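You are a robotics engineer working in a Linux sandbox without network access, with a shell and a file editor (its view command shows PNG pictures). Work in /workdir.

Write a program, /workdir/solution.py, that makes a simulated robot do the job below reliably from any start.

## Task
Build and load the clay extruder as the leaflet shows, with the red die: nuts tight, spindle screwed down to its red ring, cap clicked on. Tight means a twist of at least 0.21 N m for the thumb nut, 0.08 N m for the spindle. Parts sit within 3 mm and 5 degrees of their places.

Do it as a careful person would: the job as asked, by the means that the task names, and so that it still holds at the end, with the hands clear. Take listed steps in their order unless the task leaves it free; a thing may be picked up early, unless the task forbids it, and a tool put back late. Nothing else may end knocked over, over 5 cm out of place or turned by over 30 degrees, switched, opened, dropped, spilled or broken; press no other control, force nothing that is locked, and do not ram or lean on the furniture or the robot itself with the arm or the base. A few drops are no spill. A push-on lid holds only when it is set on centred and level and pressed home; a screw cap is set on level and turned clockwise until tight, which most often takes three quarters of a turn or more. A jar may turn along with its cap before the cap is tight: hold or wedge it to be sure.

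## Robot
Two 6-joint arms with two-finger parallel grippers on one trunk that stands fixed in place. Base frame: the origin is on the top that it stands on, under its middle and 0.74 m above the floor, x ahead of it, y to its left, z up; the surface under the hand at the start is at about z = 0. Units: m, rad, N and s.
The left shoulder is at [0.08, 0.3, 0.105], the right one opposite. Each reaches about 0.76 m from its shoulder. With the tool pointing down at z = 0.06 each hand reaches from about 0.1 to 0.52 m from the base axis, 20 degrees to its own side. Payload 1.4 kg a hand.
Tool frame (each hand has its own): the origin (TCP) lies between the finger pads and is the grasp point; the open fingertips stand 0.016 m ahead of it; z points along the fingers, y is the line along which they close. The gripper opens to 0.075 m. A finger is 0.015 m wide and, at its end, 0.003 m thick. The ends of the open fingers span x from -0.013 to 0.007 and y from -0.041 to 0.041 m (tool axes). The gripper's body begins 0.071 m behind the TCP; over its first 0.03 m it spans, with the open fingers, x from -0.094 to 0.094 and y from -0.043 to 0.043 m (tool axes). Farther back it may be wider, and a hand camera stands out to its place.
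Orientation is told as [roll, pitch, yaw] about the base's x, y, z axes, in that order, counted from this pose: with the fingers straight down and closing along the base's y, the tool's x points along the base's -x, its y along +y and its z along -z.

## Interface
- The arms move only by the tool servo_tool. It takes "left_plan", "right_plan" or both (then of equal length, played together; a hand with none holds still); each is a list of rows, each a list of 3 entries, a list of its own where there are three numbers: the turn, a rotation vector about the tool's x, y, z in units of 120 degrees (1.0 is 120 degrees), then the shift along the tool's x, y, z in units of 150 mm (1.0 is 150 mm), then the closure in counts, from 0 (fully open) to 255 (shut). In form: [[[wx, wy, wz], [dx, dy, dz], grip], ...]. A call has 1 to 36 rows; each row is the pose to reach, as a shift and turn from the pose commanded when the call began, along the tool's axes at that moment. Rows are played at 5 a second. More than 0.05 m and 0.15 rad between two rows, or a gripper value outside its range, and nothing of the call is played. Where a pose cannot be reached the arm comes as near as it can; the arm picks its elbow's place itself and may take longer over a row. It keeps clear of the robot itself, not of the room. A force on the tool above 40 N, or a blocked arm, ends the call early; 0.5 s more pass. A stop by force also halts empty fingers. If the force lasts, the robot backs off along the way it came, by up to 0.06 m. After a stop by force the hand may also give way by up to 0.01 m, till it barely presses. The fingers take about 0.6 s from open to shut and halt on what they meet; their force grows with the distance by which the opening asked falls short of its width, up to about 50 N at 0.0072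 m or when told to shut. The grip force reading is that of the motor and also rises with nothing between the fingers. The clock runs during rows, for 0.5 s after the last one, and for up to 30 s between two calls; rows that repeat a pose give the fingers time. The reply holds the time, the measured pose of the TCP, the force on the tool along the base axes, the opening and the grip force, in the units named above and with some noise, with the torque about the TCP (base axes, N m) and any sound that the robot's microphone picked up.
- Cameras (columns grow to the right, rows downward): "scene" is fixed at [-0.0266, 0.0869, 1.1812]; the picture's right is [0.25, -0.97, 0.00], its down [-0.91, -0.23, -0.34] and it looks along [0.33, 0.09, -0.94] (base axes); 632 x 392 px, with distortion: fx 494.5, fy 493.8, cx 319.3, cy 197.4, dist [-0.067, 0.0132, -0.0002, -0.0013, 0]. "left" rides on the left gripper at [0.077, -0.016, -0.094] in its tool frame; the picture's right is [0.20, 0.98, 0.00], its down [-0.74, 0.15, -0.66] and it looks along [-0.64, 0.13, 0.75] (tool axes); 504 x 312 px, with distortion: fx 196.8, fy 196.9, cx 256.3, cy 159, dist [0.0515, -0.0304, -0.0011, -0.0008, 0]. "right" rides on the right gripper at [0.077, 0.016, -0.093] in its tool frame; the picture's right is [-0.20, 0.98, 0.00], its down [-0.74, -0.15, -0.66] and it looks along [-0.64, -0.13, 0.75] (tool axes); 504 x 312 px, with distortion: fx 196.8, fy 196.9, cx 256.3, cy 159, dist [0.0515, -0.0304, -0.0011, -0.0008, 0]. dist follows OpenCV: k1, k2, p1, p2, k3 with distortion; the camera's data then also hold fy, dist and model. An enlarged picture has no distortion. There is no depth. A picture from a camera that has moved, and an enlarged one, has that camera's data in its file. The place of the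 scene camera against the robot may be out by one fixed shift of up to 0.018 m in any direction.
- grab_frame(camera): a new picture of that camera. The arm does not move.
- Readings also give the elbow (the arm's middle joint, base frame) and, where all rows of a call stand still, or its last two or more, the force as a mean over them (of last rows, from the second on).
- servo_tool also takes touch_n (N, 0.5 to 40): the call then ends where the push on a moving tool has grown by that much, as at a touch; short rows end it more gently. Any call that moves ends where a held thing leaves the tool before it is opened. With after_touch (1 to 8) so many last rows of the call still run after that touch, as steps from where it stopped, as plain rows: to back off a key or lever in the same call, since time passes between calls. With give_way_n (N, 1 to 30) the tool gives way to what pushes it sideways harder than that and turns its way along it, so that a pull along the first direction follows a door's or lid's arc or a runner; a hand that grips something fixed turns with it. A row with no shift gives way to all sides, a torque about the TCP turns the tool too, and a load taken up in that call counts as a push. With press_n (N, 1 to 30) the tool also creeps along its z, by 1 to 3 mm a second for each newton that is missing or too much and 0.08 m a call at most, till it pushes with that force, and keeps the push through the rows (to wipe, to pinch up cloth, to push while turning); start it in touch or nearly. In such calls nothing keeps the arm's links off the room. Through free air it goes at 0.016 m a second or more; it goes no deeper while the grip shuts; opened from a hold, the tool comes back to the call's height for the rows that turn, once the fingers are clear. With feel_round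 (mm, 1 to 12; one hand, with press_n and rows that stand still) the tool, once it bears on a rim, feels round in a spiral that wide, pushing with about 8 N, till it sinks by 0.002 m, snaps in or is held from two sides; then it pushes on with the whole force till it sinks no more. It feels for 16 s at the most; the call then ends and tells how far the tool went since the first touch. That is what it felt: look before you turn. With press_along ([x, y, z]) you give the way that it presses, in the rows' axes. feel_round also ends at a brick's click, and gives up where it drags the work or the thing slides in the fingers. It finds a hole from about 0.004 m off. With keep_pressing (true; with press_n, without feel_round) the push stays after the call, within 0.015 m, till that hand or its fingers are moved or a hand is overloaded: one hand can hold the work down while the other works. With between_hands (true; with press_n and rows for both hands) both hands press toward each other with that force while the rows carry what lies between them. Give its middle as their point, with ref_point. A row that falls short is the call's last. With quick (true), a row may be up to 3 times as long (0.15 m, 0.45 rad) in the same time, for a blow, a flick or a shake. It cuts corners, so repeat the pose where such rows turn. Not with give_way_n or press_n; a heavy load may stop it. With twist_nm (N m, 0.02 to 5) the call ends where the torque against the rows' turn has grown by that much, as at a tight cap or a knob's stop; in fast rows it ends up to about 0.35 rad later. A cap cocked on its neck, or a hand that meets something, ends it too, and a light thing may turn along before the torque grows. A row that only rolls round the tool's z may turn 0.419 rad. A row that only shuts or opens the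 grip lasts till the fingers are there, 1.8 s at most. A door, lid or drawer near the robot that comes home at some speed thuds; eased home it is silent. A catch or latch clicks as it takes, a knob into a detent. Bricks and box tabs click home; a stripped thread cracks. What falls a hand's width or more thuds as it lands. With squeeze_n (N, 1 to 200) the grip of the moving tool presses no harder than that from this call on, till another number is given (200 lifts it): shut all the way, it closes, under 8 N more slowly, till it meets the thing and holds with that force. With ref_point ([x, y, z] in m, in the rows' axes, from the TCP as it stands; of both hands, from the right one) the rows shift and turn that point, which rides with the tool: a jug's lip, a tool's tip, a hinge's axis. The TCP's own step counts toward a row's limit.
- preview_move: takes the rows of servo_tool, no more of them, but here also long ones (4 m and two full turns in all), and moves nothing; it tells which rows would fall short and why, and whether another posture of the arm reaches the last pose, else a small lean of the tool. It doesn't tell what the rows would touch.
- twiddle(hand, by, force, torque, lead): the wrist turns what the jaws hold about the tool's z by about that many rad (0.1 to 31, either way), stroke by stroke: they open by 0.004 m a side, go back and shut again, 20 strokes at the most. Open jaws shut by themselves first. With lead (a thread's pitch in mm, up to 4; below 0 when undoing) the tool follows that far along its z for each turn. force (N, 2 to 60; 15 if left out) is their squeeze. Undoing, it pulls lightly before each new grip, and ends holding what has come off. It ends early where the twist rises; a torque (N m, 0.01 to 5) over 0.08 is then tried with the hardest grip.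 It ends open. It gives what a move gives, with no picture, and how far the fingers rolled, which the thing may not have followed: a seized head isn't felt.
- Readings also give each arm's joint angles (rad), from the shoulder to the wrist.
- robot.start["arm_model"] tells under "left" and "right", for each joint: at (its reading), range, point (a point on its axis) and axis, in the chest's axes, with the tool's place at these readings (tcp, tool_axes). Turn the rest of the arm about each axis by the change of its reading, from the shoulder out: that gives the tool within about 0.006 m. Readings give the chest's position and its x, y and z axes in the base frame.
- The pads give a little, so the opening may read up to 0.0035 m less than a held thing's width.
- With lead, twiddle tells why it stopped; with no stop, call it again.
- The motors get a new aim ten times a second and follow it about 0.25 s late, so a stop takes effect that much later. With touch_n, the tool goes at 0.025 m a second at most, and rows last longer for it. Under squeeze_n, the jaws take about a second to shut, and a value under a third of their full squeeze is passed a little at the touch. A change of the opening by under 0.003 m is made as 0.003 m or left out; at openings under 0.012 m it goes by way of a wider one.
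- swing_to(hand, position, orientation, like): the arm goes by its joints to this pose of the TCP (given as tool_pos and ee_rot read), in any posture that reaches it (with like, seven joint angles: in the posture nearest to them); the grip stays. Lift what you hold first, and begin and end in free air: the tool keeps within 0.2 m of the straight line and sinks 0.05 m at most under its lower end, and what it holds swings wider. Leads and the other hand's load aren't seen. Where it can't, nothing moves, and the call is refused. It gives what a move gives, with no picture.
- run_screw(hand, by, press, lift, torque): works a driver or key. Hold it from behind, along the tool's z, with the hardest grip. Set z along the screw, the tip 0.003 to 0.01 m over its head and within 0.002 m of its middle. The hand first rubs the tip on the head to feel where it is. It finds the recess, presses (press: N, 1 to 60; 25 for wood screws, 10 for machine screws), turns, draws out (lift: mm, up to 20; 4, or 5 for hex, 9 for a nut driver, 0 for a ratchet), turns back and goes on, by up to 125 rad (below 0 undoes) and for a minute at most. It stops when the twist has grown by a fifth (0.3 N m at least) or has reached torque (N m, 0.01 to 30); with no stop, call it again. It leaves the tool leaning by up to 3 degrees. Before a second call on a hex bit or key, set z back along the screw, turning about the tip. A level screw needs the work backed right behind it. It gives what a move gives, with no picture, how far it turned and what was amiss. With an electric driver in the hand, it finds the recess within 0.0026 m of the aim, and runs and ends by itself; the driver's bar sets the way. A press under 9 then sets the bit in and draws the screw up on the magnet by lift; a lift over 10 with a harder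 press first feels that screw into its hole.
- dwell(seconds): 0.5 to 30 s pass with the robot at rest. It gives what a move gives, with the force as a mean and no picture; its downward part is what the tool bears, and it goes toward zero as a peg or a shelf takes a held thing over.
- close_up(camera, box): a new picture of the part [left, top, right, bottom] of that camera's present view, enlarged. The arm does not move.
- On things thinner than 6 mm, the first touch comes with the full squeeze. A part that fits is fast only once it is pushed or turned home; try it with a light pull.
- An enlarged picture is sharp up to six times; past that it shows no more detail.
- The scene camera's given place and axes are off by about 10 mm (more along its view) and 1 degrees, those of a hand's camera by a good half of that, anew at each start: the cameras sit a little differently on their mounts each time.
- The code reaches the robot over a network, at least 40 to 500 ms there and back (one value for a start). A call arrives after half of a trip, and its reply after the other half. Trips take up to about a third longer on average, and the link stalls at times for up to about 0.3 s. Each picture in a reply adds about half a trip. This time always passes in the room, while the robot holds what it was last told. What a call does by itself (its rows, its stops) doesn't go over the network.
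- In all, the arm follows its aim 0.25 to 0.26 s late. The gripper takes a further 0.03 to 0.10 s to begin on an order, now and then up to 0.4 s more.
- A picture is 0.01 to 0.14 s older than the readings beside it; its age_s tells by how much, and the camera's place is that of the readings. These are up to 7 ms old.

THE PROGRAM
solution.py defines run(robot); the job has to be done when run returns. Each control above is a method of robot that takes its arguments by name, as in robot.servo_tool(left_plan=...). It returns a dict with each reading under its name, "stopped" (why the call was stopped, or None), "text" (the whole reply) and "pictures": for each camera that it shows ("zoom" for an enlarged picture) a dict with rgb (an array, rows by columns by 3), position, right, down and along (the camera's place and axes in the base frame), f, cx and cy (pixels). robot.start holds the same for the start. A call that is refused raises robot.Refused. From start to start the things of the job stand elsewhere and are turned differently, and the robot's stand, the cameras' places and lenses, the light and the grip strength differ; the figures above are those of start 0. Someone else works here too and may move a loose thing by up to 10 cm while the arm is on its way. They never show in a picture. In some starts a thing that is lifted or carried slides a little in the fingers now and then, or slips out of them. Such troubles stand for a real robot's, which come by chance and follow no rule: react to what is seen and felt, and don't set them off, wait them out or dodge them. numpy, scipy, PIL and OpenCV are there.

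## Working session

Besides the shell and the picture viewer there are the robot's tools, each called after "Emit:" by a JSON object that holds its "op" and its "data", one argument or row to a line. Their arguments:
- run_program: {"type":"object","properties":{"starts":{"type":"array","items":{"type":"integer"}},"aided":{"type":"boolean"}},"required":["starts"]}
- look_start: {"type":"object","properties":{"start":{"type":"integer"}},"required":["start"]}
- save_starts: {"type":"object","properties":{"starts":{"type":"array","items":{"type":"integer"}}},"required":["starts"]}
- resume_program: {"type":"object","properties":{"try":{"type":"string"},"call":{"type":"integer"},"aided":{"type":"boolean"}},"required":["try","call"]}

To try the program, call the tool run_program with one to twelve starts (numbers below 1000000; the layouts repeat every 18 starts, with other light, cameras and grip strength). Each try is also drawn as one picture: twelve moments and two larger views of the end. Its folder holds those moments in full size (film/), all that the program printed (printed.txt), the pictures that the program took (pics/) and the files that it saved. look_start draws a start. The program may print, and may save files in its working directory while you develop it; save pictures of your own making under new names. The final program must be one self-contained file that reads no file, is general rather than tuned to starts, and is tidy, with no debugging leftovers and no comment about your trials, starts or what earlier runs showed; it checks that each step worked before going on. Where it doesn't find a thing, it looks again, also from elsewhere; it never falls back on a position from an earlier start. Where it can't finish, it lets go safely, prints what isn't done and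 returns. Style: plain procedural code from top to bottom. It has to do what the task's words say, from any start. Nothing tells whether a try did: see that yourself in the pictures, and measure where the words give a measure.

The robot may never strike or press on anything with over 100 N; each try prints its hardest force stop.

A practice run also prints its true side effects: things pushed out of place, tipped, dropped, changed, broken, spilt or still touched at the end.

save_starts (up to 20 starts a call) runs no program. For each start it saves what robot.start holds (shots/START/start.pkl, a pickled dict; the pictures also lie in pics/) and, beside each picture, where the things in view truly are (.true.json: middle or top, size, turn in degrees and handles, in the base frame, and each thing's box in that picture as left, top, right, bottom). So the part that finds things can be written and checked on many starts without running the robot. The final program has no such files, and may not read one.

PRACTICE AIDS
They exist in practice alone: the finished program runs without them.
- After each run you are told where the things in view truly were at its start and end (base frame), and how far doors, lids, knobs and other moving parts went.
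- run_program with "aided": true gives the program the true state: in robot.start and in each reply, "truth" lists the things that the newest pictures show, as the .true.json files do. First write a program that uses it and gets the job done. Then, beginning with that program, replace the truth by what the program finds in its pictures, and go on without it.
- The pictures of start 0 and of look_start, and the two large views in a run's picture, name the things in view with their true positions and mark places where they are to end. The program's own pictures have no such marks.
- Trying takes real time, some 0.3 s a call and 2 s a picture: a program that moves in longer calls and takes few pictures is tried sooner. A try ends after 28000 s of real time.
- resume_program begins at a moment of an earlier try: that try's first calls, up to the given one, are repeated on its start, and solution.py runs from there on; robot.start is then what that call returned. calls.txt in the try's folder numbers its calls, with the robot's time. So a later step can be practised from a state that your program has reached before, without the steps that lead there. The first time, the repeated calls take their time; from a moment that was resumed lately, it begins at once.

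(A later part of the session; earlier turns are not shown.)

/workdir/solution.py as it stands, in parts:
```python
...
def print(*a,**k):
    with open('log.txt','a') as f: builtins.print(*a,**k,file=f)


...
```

```bash
cd /workdir && cat src/9_grasp.py src/B_screw.py
```

```text
# ---------------------------------------------------------------- choosing how to hold a part

# width between the fingers, height of the contact and of the fingertips (mm); squeeze (N); leans that suit the seat (degrees)
GRIPS = dict(die=(45, 12.8, 9.3, 45, (-14, -12, -10)), barrel=(57, 80, 75, 45, range(4, 33, 4)),
             slug=(42, 24, 18, 4, range(0, 37, 4)), piston=(22, 27, 21, 30, range(0, 37, 4)),
             crosshead=(32, 7, 1.5, 45, range(-28, 29, 4)), nut=(30, 11, 4, 40, range(30, 43, 4)),
             spindle=(28, 65, 55, 45, range(44, 61, 4)),
             handle=(28, 12.5, 7.5, 40, range(32, 53, 4)), cap=(22, 10, 4, 40, range(28, 49, 4)))
GRIPS.update({'tipped barrel': (57, 48, 38, 45), 'tipped slug': (42, 17, 7, 4), 'tipped piston': (22, 27, 17, 30),
              'tipped nut': (30, 11, 3, 40), 'tipped cap': (22, 10, 3, 40)})
# Flat faces by which a lying part can be drawn out of a tight place: width, height, the fingertips' distance from the axis (mm)
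FACES = {'spindle': (14, 65, 5.5), 'tipped slug': (30, 15, -5), 'tipped nut': (16, 8, -5), 'tipped cap': (17, 8.5, -4)}
ALL_ROUND, BOTH_WAYS = np.radians(np.arange(-180, 180, 15)), np.array([0, np.pi])
# The directions in which the fingers may close on a part, on the table and at its seat, where they are not free.
TABLE_YAWS = dict(dict.fromkeys(TIPPED, np.add.outer(BOTH_WAYS, np.radians([0, -14, 14, -28, 28])).ravel()),
                  spindle=np.add.outer(BOTH_WAYS, np.radians([0, -8, 8, -16, 16])).ravel(),
                  die=BOTH_WAYS, crosshead=BOTH_WAYS, handle=BOTH_WAYS)
SEAT_YAWS = dict(die=BOTH_WAYS, barrel=BOTH_WAYS, crosshead=BOTH_WAYS, handle=np.radians([-46, 46]))
# How far above its seat a part is still free, and how far above it the straight way down begins.
FREE = dict(die=(.007, .11), barrel=(.009, .03), slug=(.016, .031), piston=(.022, .034), crosshead=(.009, .012),
            nut=(.011, .022), spindle=(.008, .019), handle=(.032, .04), cap=(.012, .02))
ROOM = .012


def grip_pose(kind, yaw, lean):
    """The tool's pose on a part, in the part's frame, for one yaw or an array of them."""
    _, contact, tip = np.array(GRIPS[kind][:3]) / 1000
    overlap = contact - tip if kind in LYING else (contact - tip - .006 * abs(np.sin(lean))) / np.cos(lean)
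    return shift(z=contact) @ spin(2, yaw) @ spin(1, -lean) @ DOWNWARD @ shift(z=overlap - .016)


def open_gap(kind):
    """The gap for going down over a part; at the die the fingertips are to land on the flange."""
    return GRIPS[kind][0] / 1000 + (.007 if kind == 'die' else .016)


def hover_back(kind):
    """How far back along its axis the tool stands to look at a part before it takes it."""
    return .026 + (height_of(kind) - GRIPS[kind][2] / 1000 if kind not in LYING else .026)


def ease(arm, paths, gap, obstacles):
    """For paths of tool poses, how much room they leave in the worst place, up to ROOM; joint limits count too."""
    joints = joints_for(arm, paths)
    score = np.minimum(leeway(arm, joints).min(1) * .1 - .003, ROOM)
    reached = score > 0
    if reached.any():
        room = clearance(arm, joints[reached].reshape(-1, 6), tool_balls(arm, gap), obstacles, floor=-.008)
        score[reached] = np.minimum(score[reached], room.reshape(reached.sum(), -1).min(1))
    return score


def pick_ease(arm, kind, tools, obstacles):
    """The ease of taking a part with the tool at each of these poses."""
    back = hover_back(kind)
    paths = np.stack([tools @ shift(z=-back), tools @ shift(z=-back / 2), tools, shift(z=.028) @ tools], 1)
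    score = ease(arm, paths, open_gap(kind), obstacles) - .001 * abs(np.nan_to_num(joints_for(arm, tools)[:, 4:])).sum(1)
    return np.where(leeway(arm, joints_for(arm, paths)).min(1) > .03, score, -1)


def best_pick(arm, thing, lean):
    """The easiest yaw at which to take a thing with this lean, after its ease."""
    kind = thing['kind']
    yaws = TABLE_YAWS.get(kind, ALL_ROUND)
    score = pick_ease(arm, kind, thing['pose'] @ grip_pose(kind, yaws, lean), in_the_way(arm, thing))
    score -= .01 * abs(wrapped(yaws, np.pi)) * (kind in LYING)
    return score.max(), yaws[score.argmax()]


def best_seat(arm, thing, seat, lean):
    """The easiest yaw at which to bring a thing to its seat with this lean, after its ease."""
    kind, obstacles = thing['kind'], in_the_way(arm, thing)
    yaws = SEAT_YAWS.get(kind, ALL_ROUND)
    tools = seat @ grip_pose(kind, yaws, lean)
    paths = np.stack([shift(z=FREE[kind][0]) @ tools, shift(z=.004) @ tools], 1)
    score = ease(arm, paths, GRIPS[kind][0] / 1000 - .006, obstacles)
    score -= .002 * abs(np.nan_to_num(joints_for(arm, tools)[:, 4:])).sum(1)
    return score.max(), yaws[score.argmax()]


def choose_grip(arm, thing, seat):
    """The lean and yaw for taking a thing, and the yaw at its seat, that suit both places best. None if none does."""
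    choices, leans = [], np.radians(GRIPS[thing['kind']][4])
    seats = [best_seat(arm, thing, seat, lean) for lean in leans]
    for lean, (giving, seat_yaw) in zip(leans, seats):
        taking, yaw = best_pick(arm, thing, lean)
        if taking > .002 and giving >= min(0, max(seats)[0]):
            choices.append((min(taking, giving) + .3 * max(taking, giving) - .004 * abs(lean), lean, yaw, seat_yaw))
    return max(choices)[1:] if choices else None


def free_spots(arm, kind, but=None):
    """Poses on bare table, clear of the other things, at which a part may be laid down."""
    reach = norm(arm['bare'][:, :2] - arm['foot'][:2, 3], axis=1)
    spots, lying = arm['bare'][(reach > .15) & (reach < .46) & (arm['bare'][:, 0] > .04)], LYING.get(kind, np.eye(4))
    bare = np.zeros(GRID.shape[:2], np.uint8)
    bare[cells_of(arm['bare'][:, :2])] = 1
    room = cv2.distanceTransform(cv2.dilate(bare, np.ones((11, 11))), cv2.DIST_L2, 3)[cells_of(spots[:, :2])] * CELL + .03
    room = np.min([room] + [distance_to(solids, pose, spots + [0, 0, .003]) for solids, pose in in_the_way(arm, but)], 0)
    room -= norm(apply(lying, corners(SHAPES[kind]))[:, :2], axis=1).max()
    spots = spots[room > min(.03, np.sort(room)[-10:].min() - 1e-6)]
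    return np.array([shift(*spot) @ spin(2, yaw) @ lying for spot in arm['dice'].permutation(spots)[:40]
                     for yaw in ALL_ROUND[::2]])


def either_end_up(kind):
    """The turns that leave a part as it is: a tipped barrel or slug may be stood on either end."""
    flip = shift(z=height_of(kind)) @ spin(1, np.pi)
    return [np.eye(4), flip] if kind in ('tipped barrel', 'tipped slug') else [np.eye(4)]


def leaning_grips(kind, leans):
    """Tool poses on a part, with these leans in degrees either way, and by how much each is less good than a plain one."""
    places = [(0, TABLE_YAWS.get(kind, ALL_ROUND) if kind != 'die' else ALL_ROUND)]
    if kind == 'crosshead':
        places += [(x, BOTH_WAYS) for x in (-.036, -.018, .018, .036)]
    elif kind == 'handle':
        places += [(0, BOTH_WAYS + skew) for skew in (-.5, -.25, .25, .5)]
        places += [(x, BOTH_WAYS + skew) for x in (-.052, .052) for skew in (-.35, 0, .35)]
    leans = np.radians(np.union1d(leans, np.negative(leans)))
    return [(flip @ shift(x) @ grip, .04 * abs(x) + .002 * abs(wrapped(yaw, np.pi)) * (kind in SYMMETRY)) for x, yaws in places
            for lean in leans for yaw, grip in zip(yaws, grip_pose(kind, yaws, lean)) for flip in either_end_up(kind)]


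def face_grips(kind):
    """Tool poses on the flat faces of a lying part, and by how much each is less good than a plain one."""
    _, middle, short = np.array(FACES[kind]) / 1000
    return [(shift(z=middle) @ spin(1, tilt) @ spin(2, lean) @ spin(1, np.pi / 2) @ spin(2, yaw) @ shift(z=-.016 - short), .008)
            for tilt in (0, .14) for lean in np.radians(np.arange(-54, 55, 9)) for yaw in BOTH_WAYS + np.pi / 2]


def best_move(arm, thing, grips, spots, onward, count):
    """The ease, grip and spot of the best move of a thing, of so many grips; onward is the ease of going on from each spot."""
    kind, obstacles, choices = thing['kind'], in_the_way(arm, thing), []
    grips, costs = map(np.array, zip(*grips))
    taking = pick_ease(arm, kind, thing['pose'] @ grips, obstacles)
    for i in np.argsort(costs - taking)[:count:count // 6]:
        laying = pick_ease(arm, kind, spots @ grips[i], obstacles)
        spot = np.minimum(laying, onward).argmax()
        worse, better = sorted([taking[i], np.minimum(laying, onward)[spot]])
        choices.append((worse + .3 * better - costs[i], min(taking[i], laying[spot]), i, spot))
    _, room, i, spot = max(choices)
    return room, grips[i], spots[spot]


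def choose_standing(arm, thing):
    """The ease, grip and spot for standing a tipped part up."""
    kind = thing['kind']
    spots = np.vstack([free_spots(arm, upright(kind), thing) @ flip for flip in either_end_up(kind)])
    return best_move(arm, thing, leaning_grips(kind, range(34, 59, 4)), spots, ROOM, 11)


def choose_detour(arm, thing, seat=None):
    """The ease, grip and spot for moving a thing as it lies; with a seat, to where it can be taken for that."""
    kind, obstacles = thing['kind'], in_the_way(arm, thing)
    spots, onward = free_spots(arm, kind, thing), ROOM
    grips = leaning_grips(kind, range(46, 119, 6) if kind in LYING else range(0, 67, 6))
    if seat is not None:
        leans = [(ROOM, lean) for lean in (-.8, .8)] if kind in TIPPED else sorted(
            ((best_seat(arm, thing, seat, lean)[0], lean) for lean in np.radians(GRIPS[kind][4])), reverse=True)[:6:2]
        onward = np.max([np.minimum(giving + .004, pick_ease(arm, kind, spots @ grip_pose(kind, yaw, lean), obstacles))
                         for giving, lean in leans for yaw in BOTH_WAYS], 0)
    return best_move(arm, thing, grips + (face_grips(kind) if kind in FACES else []), spots, onward, 12)


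def choose_move(arm, thing, seat):
    """What to move, with which grip and where to, for a thing that cannot go straight to its seat: itself or a neighbour."""
    moves = [choose_standing(arm, thing)] if thing['kind'] in TIPPED else []
    if not moves or moves[0][0] < .004:
        moves.append(choose_detour(arm, thing, seat))
    room, grip, spot = max(moves, key=lambda move: move[0] + .002 * (move is moves[0]))
    if room < .003:
        neighbours = [(distance_to(SHAPES[other['kind']], other['pose'], middle_of(thing)), i, other)
                      for i, other in enumerate(loose(arm)) if other['kind'] in GRIPS and other is not thing]
        for _, _, other in sorted(neighbour for neighbour in neighbours if neighbour[0] < .08):
            aside = choose_detour(arm, other)
            if aside[0] > room + .002:
                return other, *aside[1:]
    if room < -.003:
        raise Setback(f'the {thing["kind"]} lies where the fingers cannot take it')
    return thing, grip, spot
# ---------------------------------------------------------------- screwing

# pitch (m), how far the part goes down its thread (m), the twist that ends a stroke (N m), squeeze (N)
THREADS = dict(nut=(.00125, .007, .35, 60), spindle=(.00175, .011, .27, 50))
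TIGHT = dict(nut=.5, spindle=.35)  # the twist that the job asks, with room for the joints' friction (N m)


def stroke_yaws(arm, axis, grip):
    """The widest clear run of yaws through which the hand can turn the held part on this axis, clockwise."""
    yaws = np.radians(np.arange(120, -121, -4))
    tools = axis @ spin(2, yaws) @ grip
    gap, depth = GRIPS[arm['held']['kind']][0] / 1000 + .012, THREADS[arm['held']['kind']][1]
    clear = ease(arm, np.stack([shift(z=z) @ tools for z in (.01, -.001 - depth)], 1), gap, in_the_way(arm)) > 0
    run = max(np.split(np.arange(len(yaws)), np.flatnonzero(~clear)), key=len)
    if len(run) < 12:
        raise Setback('there is no room to turn the hand')
    return yaws[run[clear[run]]]


def start_thread(arm, kind, seat, guide):
    """Takes a part, sets it on its thread above this seat and lists it there."""
    depth = THREADS[kind][1]
    axis = shift(*seat[:3, 3] + [0, 0, depth + .001])
    take(arm, kind, axis)
    fingers = inverse(arm['held']['pose'])[:3, 2]
    grip = grip_pose(kind, 0, np.arctan2(fingers[0], -fingers[2]))  # for each new grip, however the part slides in this one
    yaws = stroke_yaws(arm, axis, grip)
    goal = bring(arm, axis @ spin(2, yaws[0]), guide)
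    lower(arm, goal)
    axis[2, 3] = (goal @ arm['held']['pose'])[2, 3] - .001
    arm['thread'] = list_seated(arm, kind, axis)
    arm['thread'].update(end=axis[2, 3] - depth, yaws=yaws, grip=grip)


def stroke(arm, thread):
    """Turns the held part down its thread. Returns the angle turned and why the stroke ended early, if it did."""
    (pitch, _, twist, _), yaws = THREADS[thread['kind']], thread['yaws']
    poses = np.array([shift(z=pitch * (yaw - yaws[0]) / 2 / np.pi) @ thread['pose'] @ spin(2, yaw) for yaw in yaws])
    tools = [leaned(arm, tool, arm['held']['pose'][:3, 3]) for tool in poses @ inverse(arm['held']['pose'])]
    stopped = follow(arm, aims_for(arm, tools), push=1, twist_nm=twist)
    turned = yaws[0] - heading(tool_now(arm) @ arm['held']['pose'])
    thread['pose'][2, 3] = max(thread['pose'][2, 3] - pitch * turned / 2 / np.pi, thread['end'])
    return turned, stopped


def regrip(arm, thread):
    """Opens the fingers, brings the hand to where its strokes begin, from round or above the thread, and grips again."""
    kind, axis, grip, first = thread['kind'], thread['pose'], thread['grip'], thread['yaws'][0]
    start, gap = axis @ spin(2, first) @ grip, GRIPS[kind][0] / 1000 + .012
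    if arm['held']:
        arm['held'] = None
        set_gap(arm, gap)
        follow(arm, aims_for(arm, axis @ spin(2, np.linspace(heading(tool_now(arm) @ inverse(grip)), first, 16)) @ grip))
    else:
        set_gap(arm, gap)
        travel(arm, joints_for(arm, leaned(arm, shift(z=hover_back(kind)) @ start)))
        plumb(arm, start, hover_back(kind), 0)
    settle(arm, start, .0015)
    set_gap(arm, 0, squeeze_n=THREADS[kind][3])
    arm['held'] = dict(kind=kind, pose=inverse(grip))
    if is_holding(arm):
        return
    set_gap(arm, gap)
    rise(arm, hover_back(kind))
    if inspect(arm, thread, axis)['score'] > .6:
        arm['held'], thread['grip'] = None, shift(z=-.0015) @ grip
        raise Setback(f'the fingers have slid off the {kind}')
    forget(arm, thread)
    arm['thread'] = None
    raise Setback(f'the {kind} is not on its thread')


def is_tight(arm, thread):
    """Turns the held part slowly through a stroke and feels whether the twist rises well above what the job asks."""
    for aim in aims_for(arm, thread['pose'] @ spin(2, thread['yaws'][1::2]) @ thread['grip']):
        stopped = play(arm, [aim] * 3)
        if reading(arm, 'torque')[2] > TIGHT[thread['kind']]:
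            return True
        if stopped:
            break
    return False


def screw_down(arm, thread):
    """Turns a part past the end of its thread by count, and on until it is felt to be tight."""
    turns, stops = (thread['pose'][2, 3] - thread['end']) / THREADS[thread['kind']][0], 0
    if not arm['held']:
        regrip(arm, thread)
    while turns > -4:
        turned, stopped = stroke(arm, thread)
        turns, stops = turns - max(turned, .2) / 2 / np.pi, stops + 1 if stopped else 0
        regrip(arm, thread)
        if turns < -1 or stops > 3:
            if is_tight(arm, thread):
                return
            regrip(arm, thread)
    raise Setback(f'the {thread["kind"]} does not get tight')
```

```bash
cd /workdir && cat src/A_handle.py
```

```text
# ---------------------------------------------------------------- taking a part from the table

def loose(arm, kind=None):
    return [thing for thing in arm['things'] if not thing.get('seated') and thing['kind'] not in ('stand', 'leaflet')
            and kind in (None, upright(thing['kind']))]


def seated(arm, kind):
    return [thing for thing in arm['things'] if thing.get('seated') and thing['kind'] == kind]


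def list_seated(arm, kind, seat):
    arm['things'].append(dict(kind=kind, pose=seat, seated=True))
    return arm['things'][-1]


def is_listed(arm, thing):
    return any(other is thing for other in arm['things'])


def forget(arm, thing):
    arm['things'] = [other for other in arm['things'] if other is not thing]


def doubt_place(arm, thing):
    if is_listed(arm, thing):
        forget(arm, thing)
        arm['doubted'].append(thing)


def point_camera(arm, point, near, far):
    """Points the open hand at a point from this range of distances, with a clear view. Returns whether it could."""
    way, lean, roll, back = arm['dice'].uniform([-np.pi, 0, -np.pi, near], [np.pi, 1.05, np.pi, far], (6000, 4)).T
    tools = shift(*point) @ spin(2, way) @ spin(1, -lean) @ spin(2, roll) @ DOWNWARD
    tools[:, :3, 3] -= back[:, None] * tools[:, :3, 2]
    tools = tools[leeway(arm, joints_for(arm, tools)) > .08][:500]
    if not len(tools):
        return False
    joints, sights = joints_for(arm, tools), (tools @ mount_of(arm))[:, :3, 3] - point
    lines = point + np.linspace(.15, 1, 12)[:, None, None] * sights
    beside = np.min([distance_to(solids, pose, lines) for solids, pose in in_the_way(arm) + [(MAST, np.eye(4))]], 0)
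    slant = np.arccos(sights[:, 2] / norm(sights, axis=1))
    cost = abs(joints[:, 4:]).sum(1) + 5 * norm(sights, axis=1) + 5 * np.maximum(slant - .8, 0)
    cost += 30 * np.maximum(.04 - beside, 0).sum(0)
    room = clearance(arm, joints, tool_balls(arm, .075), in_the_way(arm), floor=.07)
    best = np.argmax(np.minimum(room, .035) - .003 * cost - (room < .012))
    if room[best] >= .012:
        travel(arm, joints[best])
        set_gap(arm, .075)
    return room[best] >= .012


def overlook(arm, point):
    """Looks at a place on the table from well above everything, and checks what lies round it."""
    if point_camera(arm, np.r_[point[:2], .03], .11, .2):
        for thing in loose(arm):
            if norm((middle_of(thing) - point)[:2]) < .16:
                check(arm, thing, .012)
        scan(arm, arm['hand'])


def check(arm, thing, doubt, give=0.):
    """Measures a loose thing anew, and doubts it if it is plainly not there. Returns whether its place can be relied on."""
    pose, quality = measure(arm, arm['hand'], thing['kind'], thing['pose'], doubt, thing, give)
    if quality > SEEN:
        thing['pose'] = pose
    elif thing.get('faint') and not quality < SEEN / 5:
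        return True
    elif quality <= SEEN:
        doubt_place(arm, thing)
    return quality > SEEN


def search(arm, kind, count=1):
    """A loose part of this kind, once so many are listed: found by the scene camera, else by the hand camera."""
    def lacking():
        return len(loose(arm, kind)) < count

    if lacking():
        scan(arm, arm['hand'])
    for swing in (1.9, 0):
        if lacking():
            travel(arm, parked(arm, swing))
            scan(arm, 'scene')
    for reach, angles in ((.36, (0, .6, -.6, 1.2, -1.2)), (.17, (-1, 0, 1)), (.55, (.9, .45, 0, -.45, -.9))):
        for angle in angles:
            if lacking():
                overlook(arm, apply(arm['foot'] @ spin(2, angle), [reach, 0, 0]) + arm['dice'].uniform(-.04, .04, 3))
    if lacking():
        arm['fallen'][kind], arm['missed'] = 1., []
        raise Setback(f'the {kind} is not to be found')
    return loose(arm, kind)[0]


def is_holding(arm):
    """Whether the fingers' gap suits the held part; the handle is narrower at its knobs."""
    kind = arm['held']['kind']
    width = (FACES if kind in FACES and abs(arm['held']['pose'][1, 2]) > .7 else GRIPS)[kind][0] / 1000
    return -.006 - .008 * (kind == 'handle') < reading(arm, 'finger_gap') - width < .003


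def measure_held(arm):
    """Measures how the part sits between the fingers."""
    held, tool = arm['held'], tool_now(arm)
    if not is_holding(arm):
        raise Setback(f'the {held["kind"]} is no longer between the fingers')
    shape, guess = SHAPES[held['kind']], tool @ held['pose']
    view = look(arm, arm['hand'], apply(guess, corners(shape)), .008)
    axes = np.kron(np.eye(2), tool[:3, :3])
    spread = axes @ np.diag(np.square([.003, .001, .003, .015, .04 if held['kind'] in LYING else .08, .015])) @ axes.T
    others, pivot, fits = in_view(arm, arm['hand']), apply(tool, [0, 0, .011]), []
    slips = [(0, sunk, swung) for swung in (0, -.15, .15, -.3, .3) for sunk in (0, .005, .01)]
    for slide, sunk, swung in slips + [(slide, 0, 0) for slide, _ in SLIDES.get(held['kind'], [])]:
        start = nudged(guess @ shift(slide), np.r_[0, 0, -sunk, swung * tool[:3, 1]], pivot)
        found = fit(view, shape, start, spread, others, .006, pivot)
        fits.append(fit(dict(view, lenient=.6), shape, found['pose'], spread, others, pivot=pivot))
        if fits[-1]['score'] > .75:
            break
    found = max(fits, key=lambda found: found['score'] + .08 * (found is fits[0]))
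    if found['score'] > .6:
        held['pose'] = inverse(tool) @ (slot_along_y(view, found['pose']) if held['kind'] == 'die' else found['pose'])


def grasp(arm, thing, grip):
    """Goes over a thing, looks again and takes it with the tool at this pose on it. Returns False if it is not where it was."""
    kind, expected = thing['kind'], thing['pose']
    set_gap(arm, open_gap(kind))
    travel(arm, joints_for(arm, expected @ grip @ shift(z=-hover_back(kind))))
    reach = norm((expected - arm['foot'])[:2, 3])
    if not check(arm, thing, .008, np.interp(reach, [.3, .5], [.003, .015])):  # far out, the arm's sag is little known
        doubt_place(arm, thing)
        return False
    if kind not in TABLE_YAWS:
        thing['pose'] = thing['pose'] @ spin(2, heading(inverse(thing['pose']) @ expected))
    goal = thing['pose'] @ grip
    thing['pose'][2, 3] = max(thing['pose'][2, 3], LYING.get(kind, np.eye(4))[2, 3])
    if norm((thing['pose'] - expected)[:3, 3]) > .008 or norm(rotvec(inverse(expected) @ thing['pose'])) > .2:
        thing['shifts'] = thing.get('shifts', 0) + 1
        if thing['shifts'] < 3 or pick_ease(arm, kind, thing['pose'] @ grip[None], in_the_way(arm, thing))[0] < 0:
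            return False
    glide(arm, goal @ shift(z=-hover_back(kind) + .02))
    settle(arm, goal @ shift(z=-hover_back(kind) + .02), .002)
    glide(arm, goal)
    settle(arm, goal, .001, 5)
    set_gap(arm, 0, squeeze_n=GRIPS[kind][3])
    arm['held'] = dict(kind=kind, pose=inverse(tool_now(arm)) @ goal @ inverse(grip))
    if not is_holding(arm):
        arm['barred'] = arm['barred'][-2:] + [joints_now(arm)]
        arm['missed'].append(middle_of(thing)[:2])
        doubt_place(arm, thing)
        let_go(arm, open_gap(kind), hover_back(kind))
        raise Setback(f'the fingers have missed the {kind}')
    forget(arm, thing)
    glide(arm, shift(z=.025) @ tool_now(arm))
    measure_held(arm)
    return True


def let_go(arm, gap, back):
    """Opens the fingers and draws them back along the tool's axis."""
    arm['held'] = None
    set_gap(arm, gap)
    glide(arm, tool_now(arm) @ shift(z=-back))


def lay_down(arm, goal):
    """Lays the held part on the table, with the tool at this pose."""
    kind = arm['held']['kind']
    goal = shift(z=-apply(goal @ arm['held']['pose'], corners(SHAPES[kind]))[:, 2].min()) @ goal
    travel(arm, joints_for(arm, shift(z=.025) @ goal))
    glide(arm, shift(z=.004) @ goal)
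    glide(arm, shift(z=-.001) @ goal)
    pose = tool_now(arm) @ arm['held']['pose']
    laid = dict(kind=upright(kind) if abs(pose[2, 2]) > .7 else kind, pose=pose)
    yaw = np.arctan2(*pose[1::-1, 2]) if laid['kind'] in LYING else heading(pose)
    laid['pose'] = shift(*middle_of(laid)[:2]) @ spin(2, yaw) @ LYING.get(laid['kind'], np.eye(4))
    let_go(arm, open_gap(kind), hover_back(kind))
    arm['things'].insert(0, laid)
    check(arm, laid, .008)


def put_aside(arm):
    """Lays the held part on a free spot of the table."""
    kind, spots = arm['held']['kind'], free_spots(arm, arm['held']['kind'])
    tools = np.vstack([spots @ spin(2, yaw) @ inverse(arm['held']['pose']) for yaw in BOTH_WAYS])
    lay_down(arm, tools[pick_ease(arm, kind, tools, in_the_way(arm)).argmax()])


def take(arm, kind, seat):
    """Takes a part of this kind so that it can go to the seat. Returns the yaw that it is to have there."""
    thing = None
    for _ in range(8):
        last, thing = thing, search(arm, kind)
        if thing is not last:
            overlook(arm, middle_of(thing))
        if not is_listed(arm, thing):
            continue
        choice = thing['kind'] not in TIPPED and choose_grip(arm, thing, seat)
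        if choice:
            lean, yaw, seat_yaw = choice
            if grasp(arm, thing, grip_pose(kind, yaw, lean)):
                arm['held']['pose'] = arm['held']['pose'] @ spin(2, yaw)
                return seat_yaw
        else:
            thing, grip, spot = choose_move(arm, thing, seat)
            if grasp(arm, thing, grip):
                lay_down(arm, spot @ grip)
    raise Setback(f'the {kind} could not be taken')


# ---------------------------------------------------------------- setting a part in its place

# Where a part is tried round its measured place: along the camera's line of sight, where the measure is weakest, and across it.
NUDGES = sorted(((along, across) for along in np.arange(-3, 4) * .0015 for across in np.arange(-2, 3) * .0012),
                key=lambda nudge: np.hypot(nudge[0] / 2.2, nudge[1]))[:19]


def seen_shift(arm, guide, point):
    """By how much the hand camera sees a seated thing away from its listed place, at this point."""
    shape = SHAPES[guide['kind']]
    view = look(arm, arm['hand'], [point], .085 if guide['kind'] in ('stand', 'crosshead') else .045) or look(arm, arm['hand'])
    others = in_view(arm, arm['hand'], guide)
    if arm['held']:
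        others.append((SHAPES[arm['held']['kind']], tool_now(arm) @ arm['held']['pose']))
    found = fit(view, shape, guide['pose'], [.002, .002, .001, .003, .003, .005], others, search=.004, pivot=point)
    return np.clip(found['change'][:3], -.002, .002) if found['score'] > .5 else np.zeros(3)


def bring(arm, seat, guide):
    """Carries the held part over its seat and measures it, and the guide if any. Returns the tool's pose that seats it."""
    kind = arm['held']['kind']
    travel(arm, joints_for(arm, leaned(arm, shift(z=FREE[kind][1]) @ seat @ inverse(arm['held']['pose']))))
    measure_held(arm)
    plumb(arm, seat @ inverse(arm['held']['pose']), FREE[kind][1], FREE[kind][0] + .004)
    measure_held(arm)
    correction = seen_shift(arm, guide, seat[:3, 3]) if guide else np.zeros(3)
    return shift(*correction) @ seat @ inverse(arm['held']['pose'])


def lower(arm, goal):
    """Lowers the held part from where it is free to the goal; where it catches, it is lifted and tried beside."""
    kind, foot = arm['held']['kind'], arm['held']['pose'][:3, 3]
    free, sight = FREE[kind][0], apply(goal, foot) - (goal @ mount_of(arm))[:3, 3]
    heights = np.linspace(free, -.002, int(free / .009) + 2)[1:]

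    def height_now():
        return apply(tool_now(arm), foot)[2] - apply(goal, foot)[2]

    def sinks(x, y, height, extra=0.):
        aim = leaned(arm, shift(x, y, height - extra) @ goal, foot)
        glide(arm, aim, .004)
        if norm(apply(tool_now(arm) - aim, foot)[:2]) > .007:
            raise Setback(f'the {kind} goes in askew')
        return height_now() < max(height + .003, .001 if kind in THREADS else .002)

    for along, across in NUDGES:
        x, y = spin(2, np.arctan2(sight[1], sight[0]))[:2, :2] @ [along + .0012 * (kind in THREADS), across]
        above = leaned(arm, shift(x, y, free) @ goal, foot)
        glide(arm, above)
        settle(arm, above)
        if kind in THREADS and height_now() < free / 2:
            return  # the thread has caught it
        if all(sinks(x, y, height) or sinks(x, y, height, .002) for height in heights):
            return
    raise Setback(f'the {kind} does not go in')


def leave(arm):
    """Lets go of the held part where it is and lifts the fingers clear of it."""
    kind, arm['held'] = arm['held']['kind'], None
    clear = height_of(kind) - GRIPS[kind][2] / 1000 + .008
    set_gap(arm, reading(arm, 'finger_gap') + .006)
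    rise(arm, clear)
    if FREE[kind][1] > clear + .03:
        set_gap(arm, .03)
        rise(arm, FREE[kind][1] - clear)


def inspect(arm, thing, seat):
    """Measures a listed part that should be at this seat. Returns its pose and the share of its outline that fits."""
    kind, shape, others = thing['kind'], SHAPES[thing['kind']], in_view(arm, arm['hand'], thing)
    view = look(arm, arm['hand'], apply(seat, corners(shape)), .02) or look(arm, arm['hand'])
    spread = [.001, .001, .006, .05, .05, .03 if kind in SYMMETRY else .001]
    fits = [fit(view, shape, shift(z=z) @ seat, spread, others) for z in (0, .006, .012, -.006)]
    fits = [fit(dict(view, lenient=.6), shape, found['pose'], spread, others) for found in fits]
    return max(fits, key=lambda found: found['score'])
```

```bash
cd /workdir && awk 'length>130 {print FILENAME":"FNR": "length}' src/*.py; awk '{ if (length>125) n++ } END {print n}' src/*.py; cat tools/build.py; cat src/7_route.py src/8_calibrate.py
```

```text
24
"""python3 tools/build.py [devfile ...] -> solution.py (and lib.py without the dev part)"""
import sys,glob
parts=[open(f).read().strip('\n') for f in sorted(glob.glob('/workdir/src/[0-9A-Z]_*.py'))]
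text='\n\n\n'.join(parts)+'\n'
open('/workdir/lib.py','w').write(text)
if sys.argv[1:]!=['lib']: open('/workdir/solution.py','w').write(text+''.join('\n\n'+open(f).read() for f in sys.argv[1:]))
# ---------------------------------------------------------------- keeping clear of things

GUARD = [rod('black', 33, 0, 78)]  # round the seated barrel, which a brush would cock
CARRY = .05  # the height at which parts are carried over the table
HAND_BALLS = np.array([(x, y, -91, 20) for x in (-74, -54, -34, -14) for y in (-23, 0, 23)]
                      + [(-44, 0, -125, 35), (-44, 0, -150, 35)]
                      + [(20, 0, -112, 11), (42, 0, -112, 11), (62, 0, -108, 11)]) / 1000


def finger_balls(gap):
    balls = []
    for z in (14.5, 8, 0, -11, -24, -37, -50, -60, -69):
        low, high, thick = [np.interp(-z, *np.array(FINGER).T[[0, i]] * [[-1], [1]]) for i in (1, 2, 3)]
        for x in np.linspace(low + thick / 2, high - thick / 2, 4):
            balls += [(x, side * (500 * gap + thick / 2), z, thick / 2) for side in (-1, 1)]
    return np.array(balls) / 1000


def filling(solids, pose):
    """Balls (x, y, z, radius) that roughly fill a body."""
    balls = []
    for part in solids:
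        radius = np.clip(part['half'].min(), .005, .012)
        axes = [np.linspace(-1, 1, int(2 * half / radius / 1.5) + 1) * max(half - radius, 0) for half in part['half']]
        centres = np.stack(np.meshgrid(*axes), -1).reshape(-1, 3)
        if part['radius']:
            centres[:, :2] /= np.maximum(norm(centres[:, :2], axis=1) / max(part['radius'] - radius, 1e-4), 1)[:, None]
        if part['half'][2] > .001:
            balls += [(*centre, radius) for centre in apply(pose, centres + part['middle'])]
    return np.array(balls)


def tool_balls(arm, gap, held=None):
    """The hand, with the thing that it holds, as balls in the tool's frame."""
    balls = [finger_balls(gap), HAND_BALLS, [(.083, -.017 * np.sign(arm['foot'][1, 3]), -.102, .02)]]
    return np.vstack(balls + ([filling(SHAPES[held['kind']], held['pose'])] if held else []))


def in_the_way(arm, but=None):
    """The bodies to keep clear of; a thing that was not seen again counts until it is found."""
    return bodies(arm['things'] + arm['doubted'], but) + [(GUARD, barrel['pose']) for barrel in seated(arm, 'barrel')]


def distance_to(solids, pose, points):
    """Distance of points from a body, negative inside."""
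    local, nearest = apply(inverse(pose), points), np.inf
    for part in solids:
        if part['half'][2] > .001:
            x, y, z = np.moveaxis(abs(local - part['middle']) - part['half'] + np.array([1, 1, 0]) * part['radius'], -1, 0)
            flat = np.hypot(np.maximum(x, 0), np.maximum(y, 0)) + np.minimum(np.maximum(x, y), 0) - part['radius']
            nearest = np.minimum(nearest, np.hypot(np.maximum(flat, 0), np.maximum(z, 0)) + np.minimum(np.maximum(flat, z), 0))
    return nearest


def placed(poses, points):
    """Points of a link for each of its poses."""
    return np.array(points)[:, :3] @ poses[:, :3, :3].transpose(0, 2, 1) + poses[:, None, :3, 3]


def arm_balls(frames, balls):
    """Middles and radii of the balls that fill the hand, the wrist and, as the last four, the forearm."""
    _, fore, wrist, tool = frames
    points = [placed(tool, balls), placed(wrist, [(0, 0, 0), (0, 0, -WRIST), (.05, 0, -WRIST)]),
              placed(fore, [(x, 0, .06) for x in (.04, .09, .14, .19)])]
    return np.concatenate(points, 1), np.r_[balls[:, 3], [.045] * 3, [.035] * 4]


def own_room(arm, frames, balls):
    """The room between the arm and the mast, its own foot and its upper arm."""
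    (points, radii), (upper, fore, _, _) = arm_balls(frames, balls), frames
    fixed = np.minimum(distance_to(MAST, np.eye(4), points), distance_to(FOOT, arm['foot'], points))
    folded = norm(points[:, :-4, None] - placed(upper, [(0, 0, z) for z in (.06, .12, .18)])[:, None], axis=-1).min(-1) - .038
    return np.min([(fixed - radii).min(1), (folded - radii[:-4]).min(1), norm(fore[:, :2, 3], axis=1) - .12], 0)


def clearance(arm, joints, balls, obstacles, floor=0.):
    """For rows of joint angles, the room between the arm and the obstacles, the table at that floor, and the robot itself."""
    joints = np.atleast_2d(joints)
    reached = leeway(arm, joints) > .02
    room = np.full(len(joints), -1.)
    if not reached.any():
        return room
    frames = base_of(arm) @ np.array(links(joints[reached]))
    points, radii = arm_balls(frames, balls)
    height = points[..., 2] - radii
    nearest = radii + np.minimum(height - floor, 5 * height + .012)
    for solids, pose in obstacles:
        near = norm(points - pose[:3, 3], axis=-1) < norm(corners(solids), axis=1).max() + .12
        nearest[near] = np.minimum(nearest[near], distance_to(solids, pose, points[near]))
    as_read = arm['foot'] @ np.array(links(motors_for(arm, joints[reached])))  # the robot guards itself by its motors' angles
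    itself = np.minimum(own_room(arm, frames, balls), own_room(arm, as_read, balls) - .002)
    room[reached] = np.minimum((nearest - radii).min(1), 2.5 * itself)  # the robot's own place is known better
    for barred in arm['barred']:
        room[reached] = np.minimum(room[reached], .2 * (norm(joints[reached] - barred, axis=1) - .15))
    return room


def hazard(arm, joints):
    """How badly a held part would land from here: from high up, tilted, or on other things."""
    if not arm['held']:
        return np.zeros(joints.shape[:-1])
    kind, parts = arm['held']['kind'], tool_at(arm, joints) @ arm['held']['pose']
    tilt = np.arccos(np.clip(parts[..., 2, 2], -1, 1)) * (kind not in LYING)
    open_table = cv2.distanceTransform(np.uint8(~covered(arm['things'])), cv2.DIST_L2, 3) * CELL
    above_things = np.clip(2 - open_table[cells_of(parts[..., :2, 3])] / .025, 0, 1)
    return np.maximum(parts[..., 2, 3] - CARRY, 0) / .025 + tilt / .1 + 3 * above_things


def waypoints(arm, start, goal, spread):
    """Random joint angles round the way from start to goal; most of them keep a held part level and low."""
    dice, count = arm['dice'], 300
    joints = start + dice.choice(np.linspace(0, 1, 5), (count, 1)) * (goal - start) + dice.normal(0, spread, (count, 6))
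    if not arm['held']:
        return joints
    parts = tool_at(arm, joints) @ arm['held']['pose']
    if arm['held']['kind'] not in LYING:
        parts[:, :3, :3] = spin(2, np.arctan2(parts[:, 1, 0], parts[:, 0, 0]))[:, :3, :3]
    parts[:, 2, 3] = CARRY + dice.choice([0, 0, 0, .02, .05, .1, .15], count)
    return np.where(dice.random((count, 1)) < spread / 3, joints, joints_for(arm, parts @ inverse(arm['held']['pose'])))


def route(arm, goal, balls, obstacles, margin):
    """Joint waypoints to the goal that keep the margin, except near ends that lie closer. None if there is no way."""
    low, high = limits(arm)
    ends = np.clip([joints_now(arm), goal], low + .025, high - .025)
    room, tools = clearance(arm, ends, balls, obstacles) - .003, tool_at(arm, ends)

    def clear(rows, floor=0.):
        away = norm(tool_at(arm, rows)[:, None, :3, 3] - tools[:, :3, 3], axis=-1)
        allowed = np.maximum(room + .2 * np.maximum(away - .035, 0), away - .07)
        return clearance(arm, rows, balls, obstacles, floor) > np.minimum(margin, allowed.min(1))

    exits = joints_for(arm, np.array([leaned(arm, shift(z=up) @ tool @ shift(z=-back)) for tool in tools
                                      for up, back in ((.025, 0), (.06, 0), (.1, 0), (0, .05), (0, .1))]))
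    nodes, tested = np.vstack([ends, exits[clear(exits)]]), {}
    for spread, neighbours in ((.15 if arm['held'] else 0, 999), (.25, 40), (.3, 24), (.4, 16), (.6, 8)):
        if spread:
            fresh = np.vstack([waypoints(arm, *ends, spread * share) for share in (1, 2)])
            nodes = np.vstack([nodes, arm['dice'].permutation(fresh[clear(fresh, .01 if arm['held'] else .06)])[:60]])
        steps = nodes[:, None] - nodes
        risk = hazard(arm, np.array([nodes + share * steps for share in (.15, .5, .85)])).mean(0)
        lengths = norm(steps * [2, 2, 2, 1, 1, .5], axis=-1)
        for (a, b), free in tested.items():
            lengths[a, b] = lengths[a, b] if free else np.inf
        near = lengths.argsort(1).argsort(1) <= neighbours
        lengths = np.where(near | near.T, lengths * (1 + risk) + .2, np.inf)
        for _ in range(200):
            before = dijkstra(lengths, indices=1, return_predecessors=True)[1]
            path = [0]
            while path[-1] > -1 and path[-1] != 1:
                path.append(before[path[-1]])
            if path[-1] != 1:
                break
            for a, b in zip(path, path[1:]):
                if (a, b) not in tested:
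                    tested[a, b] = tested[b, a] = clear(np.array(divide(nodes[a], nodes[b], .012, .06))).all()
                if not tested[a, b]:
                    lengths[a, b] = lengths[b, a] = np.inf
                    break
            else:
                return list(nodes[path[1:]])
    return None


def travel(arm, goal, margin=.025):
    """Moves through free air to these joint angles, at half the speed with a part in the hand and slowly close by things."""
    if leeway(arm, goal) < 0:
        raise Setback('a pose is out of reach')
    balls, pace = tool_balls(arm, reading(arm, 'finger_gap'), arm['held']), (.02, .06) if arm['held'] else (.04, .12)
    for share in (1, .5, .3):
        path = route(arm, goal, balls, in_the_way(arm), margin * share)
        if path:
            rows = [row for a, b in zip([joints_now(arm)] + path, path) for row in divide(a, b, *pace)]
            close = clearance(arm, rows, balls, in_the_way(arm), floor=-.02) < .04
            rows = [row for a, b, slow in zip([joints_now(arm)] + rows, rows, close)
                    for row in (divide(a, b, .016, .06) if slow else [b])]
            stopped = follow(arm, motors_for(arm, np.array(rows)))
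            if stopped:
                raise Setback(f'the arm was stopped on its way ({stopped})')
            return
    raise Setback('there is no clear way for the arm')


def leaned(arm, tool, point=(0, 0, 0)):
    """The tool's pose, leaned about one of its points no more than the wrist needs: ahead, or outward off to the side."""
    pivot = apply(tool, point)
    outward = np.arctan2(*(pivot - arm['foot'][:3, 3])[1::-1])
    hinge = shift(*pivot) @ spin(2, outward - np.clip(outward, -.55, .55))
    options = hinge @ spin(1, -np.arange(0, 1.2, .01)) @ inverse(hinge) @ tool
    return options[np.argmax(leeway(arm, joints_for(arm, options)) > .03)]


def plumb(arm, tool, start, end):
    """Moves the hand straight up or down, from one height above this pose to another."""
    heights = np.linspace(start, end, int(abs(end - start) / .012) + 2)[1:]
    return follow(arm, aims_for(arm, [leaned(arm, shift(z=z) @ tool) for z in heights]))


def rise(arm, height):
    return plumb(arm, tool_now(arm), 0, height)


def parked(arm, swing=1.9):
    """The arm swung to its own side with the hand high; it is drawn in when it points at the table."""
    shoulder = 0 if swing > 1.5 else -.45
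    return np.array([swing * np.sign(arm['foot'][1, 3]), shoulder, 1 - shoulder, 1.3, 0, 0])
# ---------------------------------------------------------------- calibrating the arm on the stand

TYPICAL, SPREAD = [np.concatenate([entry[i] for entry in ERRORS.values()]).astype(float) for i in (0, 1)]
STAND_MIDDLE = np.array([0, 0, .06])
STAND_MARKS = np.array([(x, y, z, 1) for y in (-POST, POST) for x, z in ((-.05, 0), (.05, 0), (0, .05), (0, .17))])


def with_errors(arm, vector):
    cuts = np.cumsum([len(value) for value, _ in ERRORS.values()])[:-1]
    return dict(arm, errors=dict(zip(ERRORS, np.split(vector, cuts))))


def stand_seen(arm, first, angles, ways):
    """Where the hand camera has the stand, first taken to be at that pose, for rows of motor angles."""
    x, y, yaw = arm['errors']['stand']
    return inverse(tool_at(arm, true_joints(arm, angles, ways)) @ mount_of(arm)) @ first @ shift(x, y) @ spin(2, yaw)


def differences(poses, others):
    return np.concatenate([(poses - others)[..., :3, :] @ np.append(STAND_MIDDLE, 1), rotvec(poses @ inverse(others))], -1)


def next_viewpoint(arm, first, estimate, doubt, margin):
    """Of many clear poses that show the stand, the joint angles that tell most about the errors."""
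    dice, count = arm['dice'], 4000
    towards = np.arctan2(*(stand_of(arm)[:2, 3] - arm['foot'][:2, 3])[::-1])
    cameras = (shift(*apply(stand_of(arm), [0, 0, .08])) @ spin(2, towards + dice.uniform(-1.4, 1.4, count))
               @ spin(1, np.pi / 2 + dice.uniform(.2, 1.2, count)) @ spin(2, -np.pi / 2 + dice.uniform(-1, 1, count)))
    cameras[:, :3, 3] -= cameras[:, :3, 2] * dice.uniform(.2, .38, (count, 1))
    cameras = cameras @ spin(0, dice.uniform(-.5, -.2, count)) @ spin(1, dice.uniform(-.4, .4, count))
    marks = inverse(cameras) @ stand_of(arm) @ STAND_MARKS.T
    above_fingers = (abs(marks[:, :2] / marks[:, 2:3] + [[0], [.42]]) < [[1.1], [.33]]).all(1)
    cameras = cameras[above_fingers.mean(1) > .6]
    options = joints_for(arm, cameras @ inverse(mount_of(arm)))
    options = options[leeway(arm, options) > .12][:250]
    options = options[clearance(arm, options, tool_balls(arm, .075), in_the_way(arm), floor=.06) > margin]
    if not len(options):
        raise Setback('there is no clear view of the stand')
    angles, changes = motors_for(arm, options), np.eye(len(estimate) + 1, len(estimate), -1) * 1e-5
    seen = np.array([stand_seen(with_errors(arm, estimate + change), first, angles, 0) for change in changes])
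    slopes = differences(seen[1:], seen[0]).transpose(1, 2, 0) / 1e-5 / np.array([.001] * 3 + [.003] * 3)[:, None]
    gain = np.linalg.slogdet(np.eye(6) + slopes @ doubt @ slopes.transpose(0, 2, 1))[1]
    best = np.argmax(gain - .5 * norm(options - joints_now(arm), axis=1))
    return options[best], np.sqrt(np.diag(slopes[best] @ doubt @ slopes[best].T)[:3].max()) / 1000


def sight_stand(arm, doubt):
    """The stand as the hand camera shows it now, or None."""
    guess, shape = stand_of(arm), SHAPES['stand']
    view = look(arm, arm['hand'], apply(guess, corners(shape)), doubt + .01)
    if view is None:
        return None
    others, pivot = in_view(arm, arm['hand'], arm['stand']), apply(guess, STAND_MIDDLE)
    along = (pivot - view['pose'][:3, 3]) / norm(pivot - view['pose'][:3, 3])
    fits = []
    for depth in np.array([0, -.4, .4, -.8, .8]) * doubt:
        found = fit(view, shape, shift(*along * depth) @ guess, [doubt] * 3 + [2 * doubt] * 3, others[-1:], doubt)
        found = fit(view, shape, found['pose'], [.02] * 3 + [.06] * 3, others[-1:], .003)
        fits.append(fit(view, shape, found['pose'], [.02] * 3 + [.06] * 3, others, pivot=apply(found['pose'], STAND_MIDDLE)))
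        if fits[-1]['score'] > .75:
            break
    best = max(fits, key=lambda found: found['score'])
    if best['score'] < .62 or best['count'] < 80:
        return None
    whiten = np.linalg.cholesky(inverse(inverse(best['weight']) + np.diag(np.square([.0004] * 3 + [.0015] * 3)))).T
    return dict(angles=motors(arm), way=arm['way'], camera=view['pose'], pose=best['pose'], whiten=whiten)


def sight_fingers(arm):
    """The TCP in the hand camera's frame, by the outline of the fingertips, or None."""
    tool, shape = tool_now(arm), hand_shape(reading(arm, 'finger_gap'))[1:]
    view = look(arm, arm['hand'], apply(tool, [(0, -.06, 0), (0, .06, 0)]))
    found = fit(view, shape, tool, [.008] * 3 + [.003] * 3, search=.012, pivot=tool[:3, 3])
    found = fit(dict(view, lenient=.6), shape, found['pose'], [.004] * 3 + [.003] * 3, pivot=found['pose'][:3, 3])
    return apply(inverse(view['pose']), found['pose'][:3, 3]) if found['score'] > .85 else None


def stand_of(arm):
    return arm['stand']['pose']


def calibrate(arm, wanted=14):
    """Estimates the arm's errors and the stand's pose from views of it and of the fingertips; the scene's things move along."""
    first, estimate, doubt, sights, tips = stand_of(arm), TYPICAL, np.diag(SPREAD ** 2), [], []

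    def misfit(vector):
        batch = {key: np.array([sight[key] for sight in sights]) for key in sights[0]}
        model = with_errors(arm, vector)
        expected = batch['camera'] @ stand_seen(model, first, batch['angles'], batch['way'])
        miss = (batch['whiten'] @ differences(expected, batch['pose'])[..., None])[..., 0]
        reach = (inverse(mount_of(model))[:3, 3] - np.median(tips, 0)) / [.0003, .0004, .0006] if tips else []
        return np.r_[(miss / (1 + (miss ** 2).sum(1, keepdims=True) / 20) ** .25).ravel(), reach, (vector - TYPICAL) / SPREAD]

    for _ in range(2 * wanted):
        margin = .07 if len(sights) < 2 else .04
        joints, unsure = next_viewpoint(arm, first, estimate, doubt, margin)
        travel(arm, joints, margin)
        call(arm, 'dwell', seconds=.5)
        sight, tip = sight_stand(arm, min(2 * unsure + .005, .07)), sight_fingers(arm)
        if tip is not None:
            tips.append(tip)
        if sight:
            sights.append(sight)
            solved = least_squares(misfit, estimate, x_scale=SPREAD, max_nfev=30)
            estimate, doubt = solved.x, inverse(solved.jac.T @ solved.jac)
            arm['errors'] = with_errors(arm, estimate)['errors']
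            x, y, yaw = arm['errors']['stand']
            correction = first @ shift(x, y) @ spin(2, yaw) @ inverse(stand_of(arm))
            arm['scene'], arm['bare'] = correction @ arm['scene'], apply(correction, arm['bare'])
            for thing in arm['things']:
                thing['pose'] = correction @ thing['pose']
        if len(sights) == wanted:
            return
    if len(sights) < wanted / 2:
        raise Setback('the hand camera does not show the stand well')
```

```bash
cd /workdir && python3 tools/build.py && python3 -c "import solution; print(solution.run)" && wc -l solution.py && grep -n "print(\|open(\|pickle\|truth" solution.py
```

```text
<function run at 0x7fbbf43d6ca0>
2053 solution.py
668:def footprint(kind, pose):
680:    colours, height = footprint(kind, lying)
2017:            print(f'Setback: {setback}.')
2041:        print(f'Nothing is done: {setback}.')
2053:    print('Not done: ' + ', '.join(undone) + '.' if undone else 'The extruder is built and loaded.')
```

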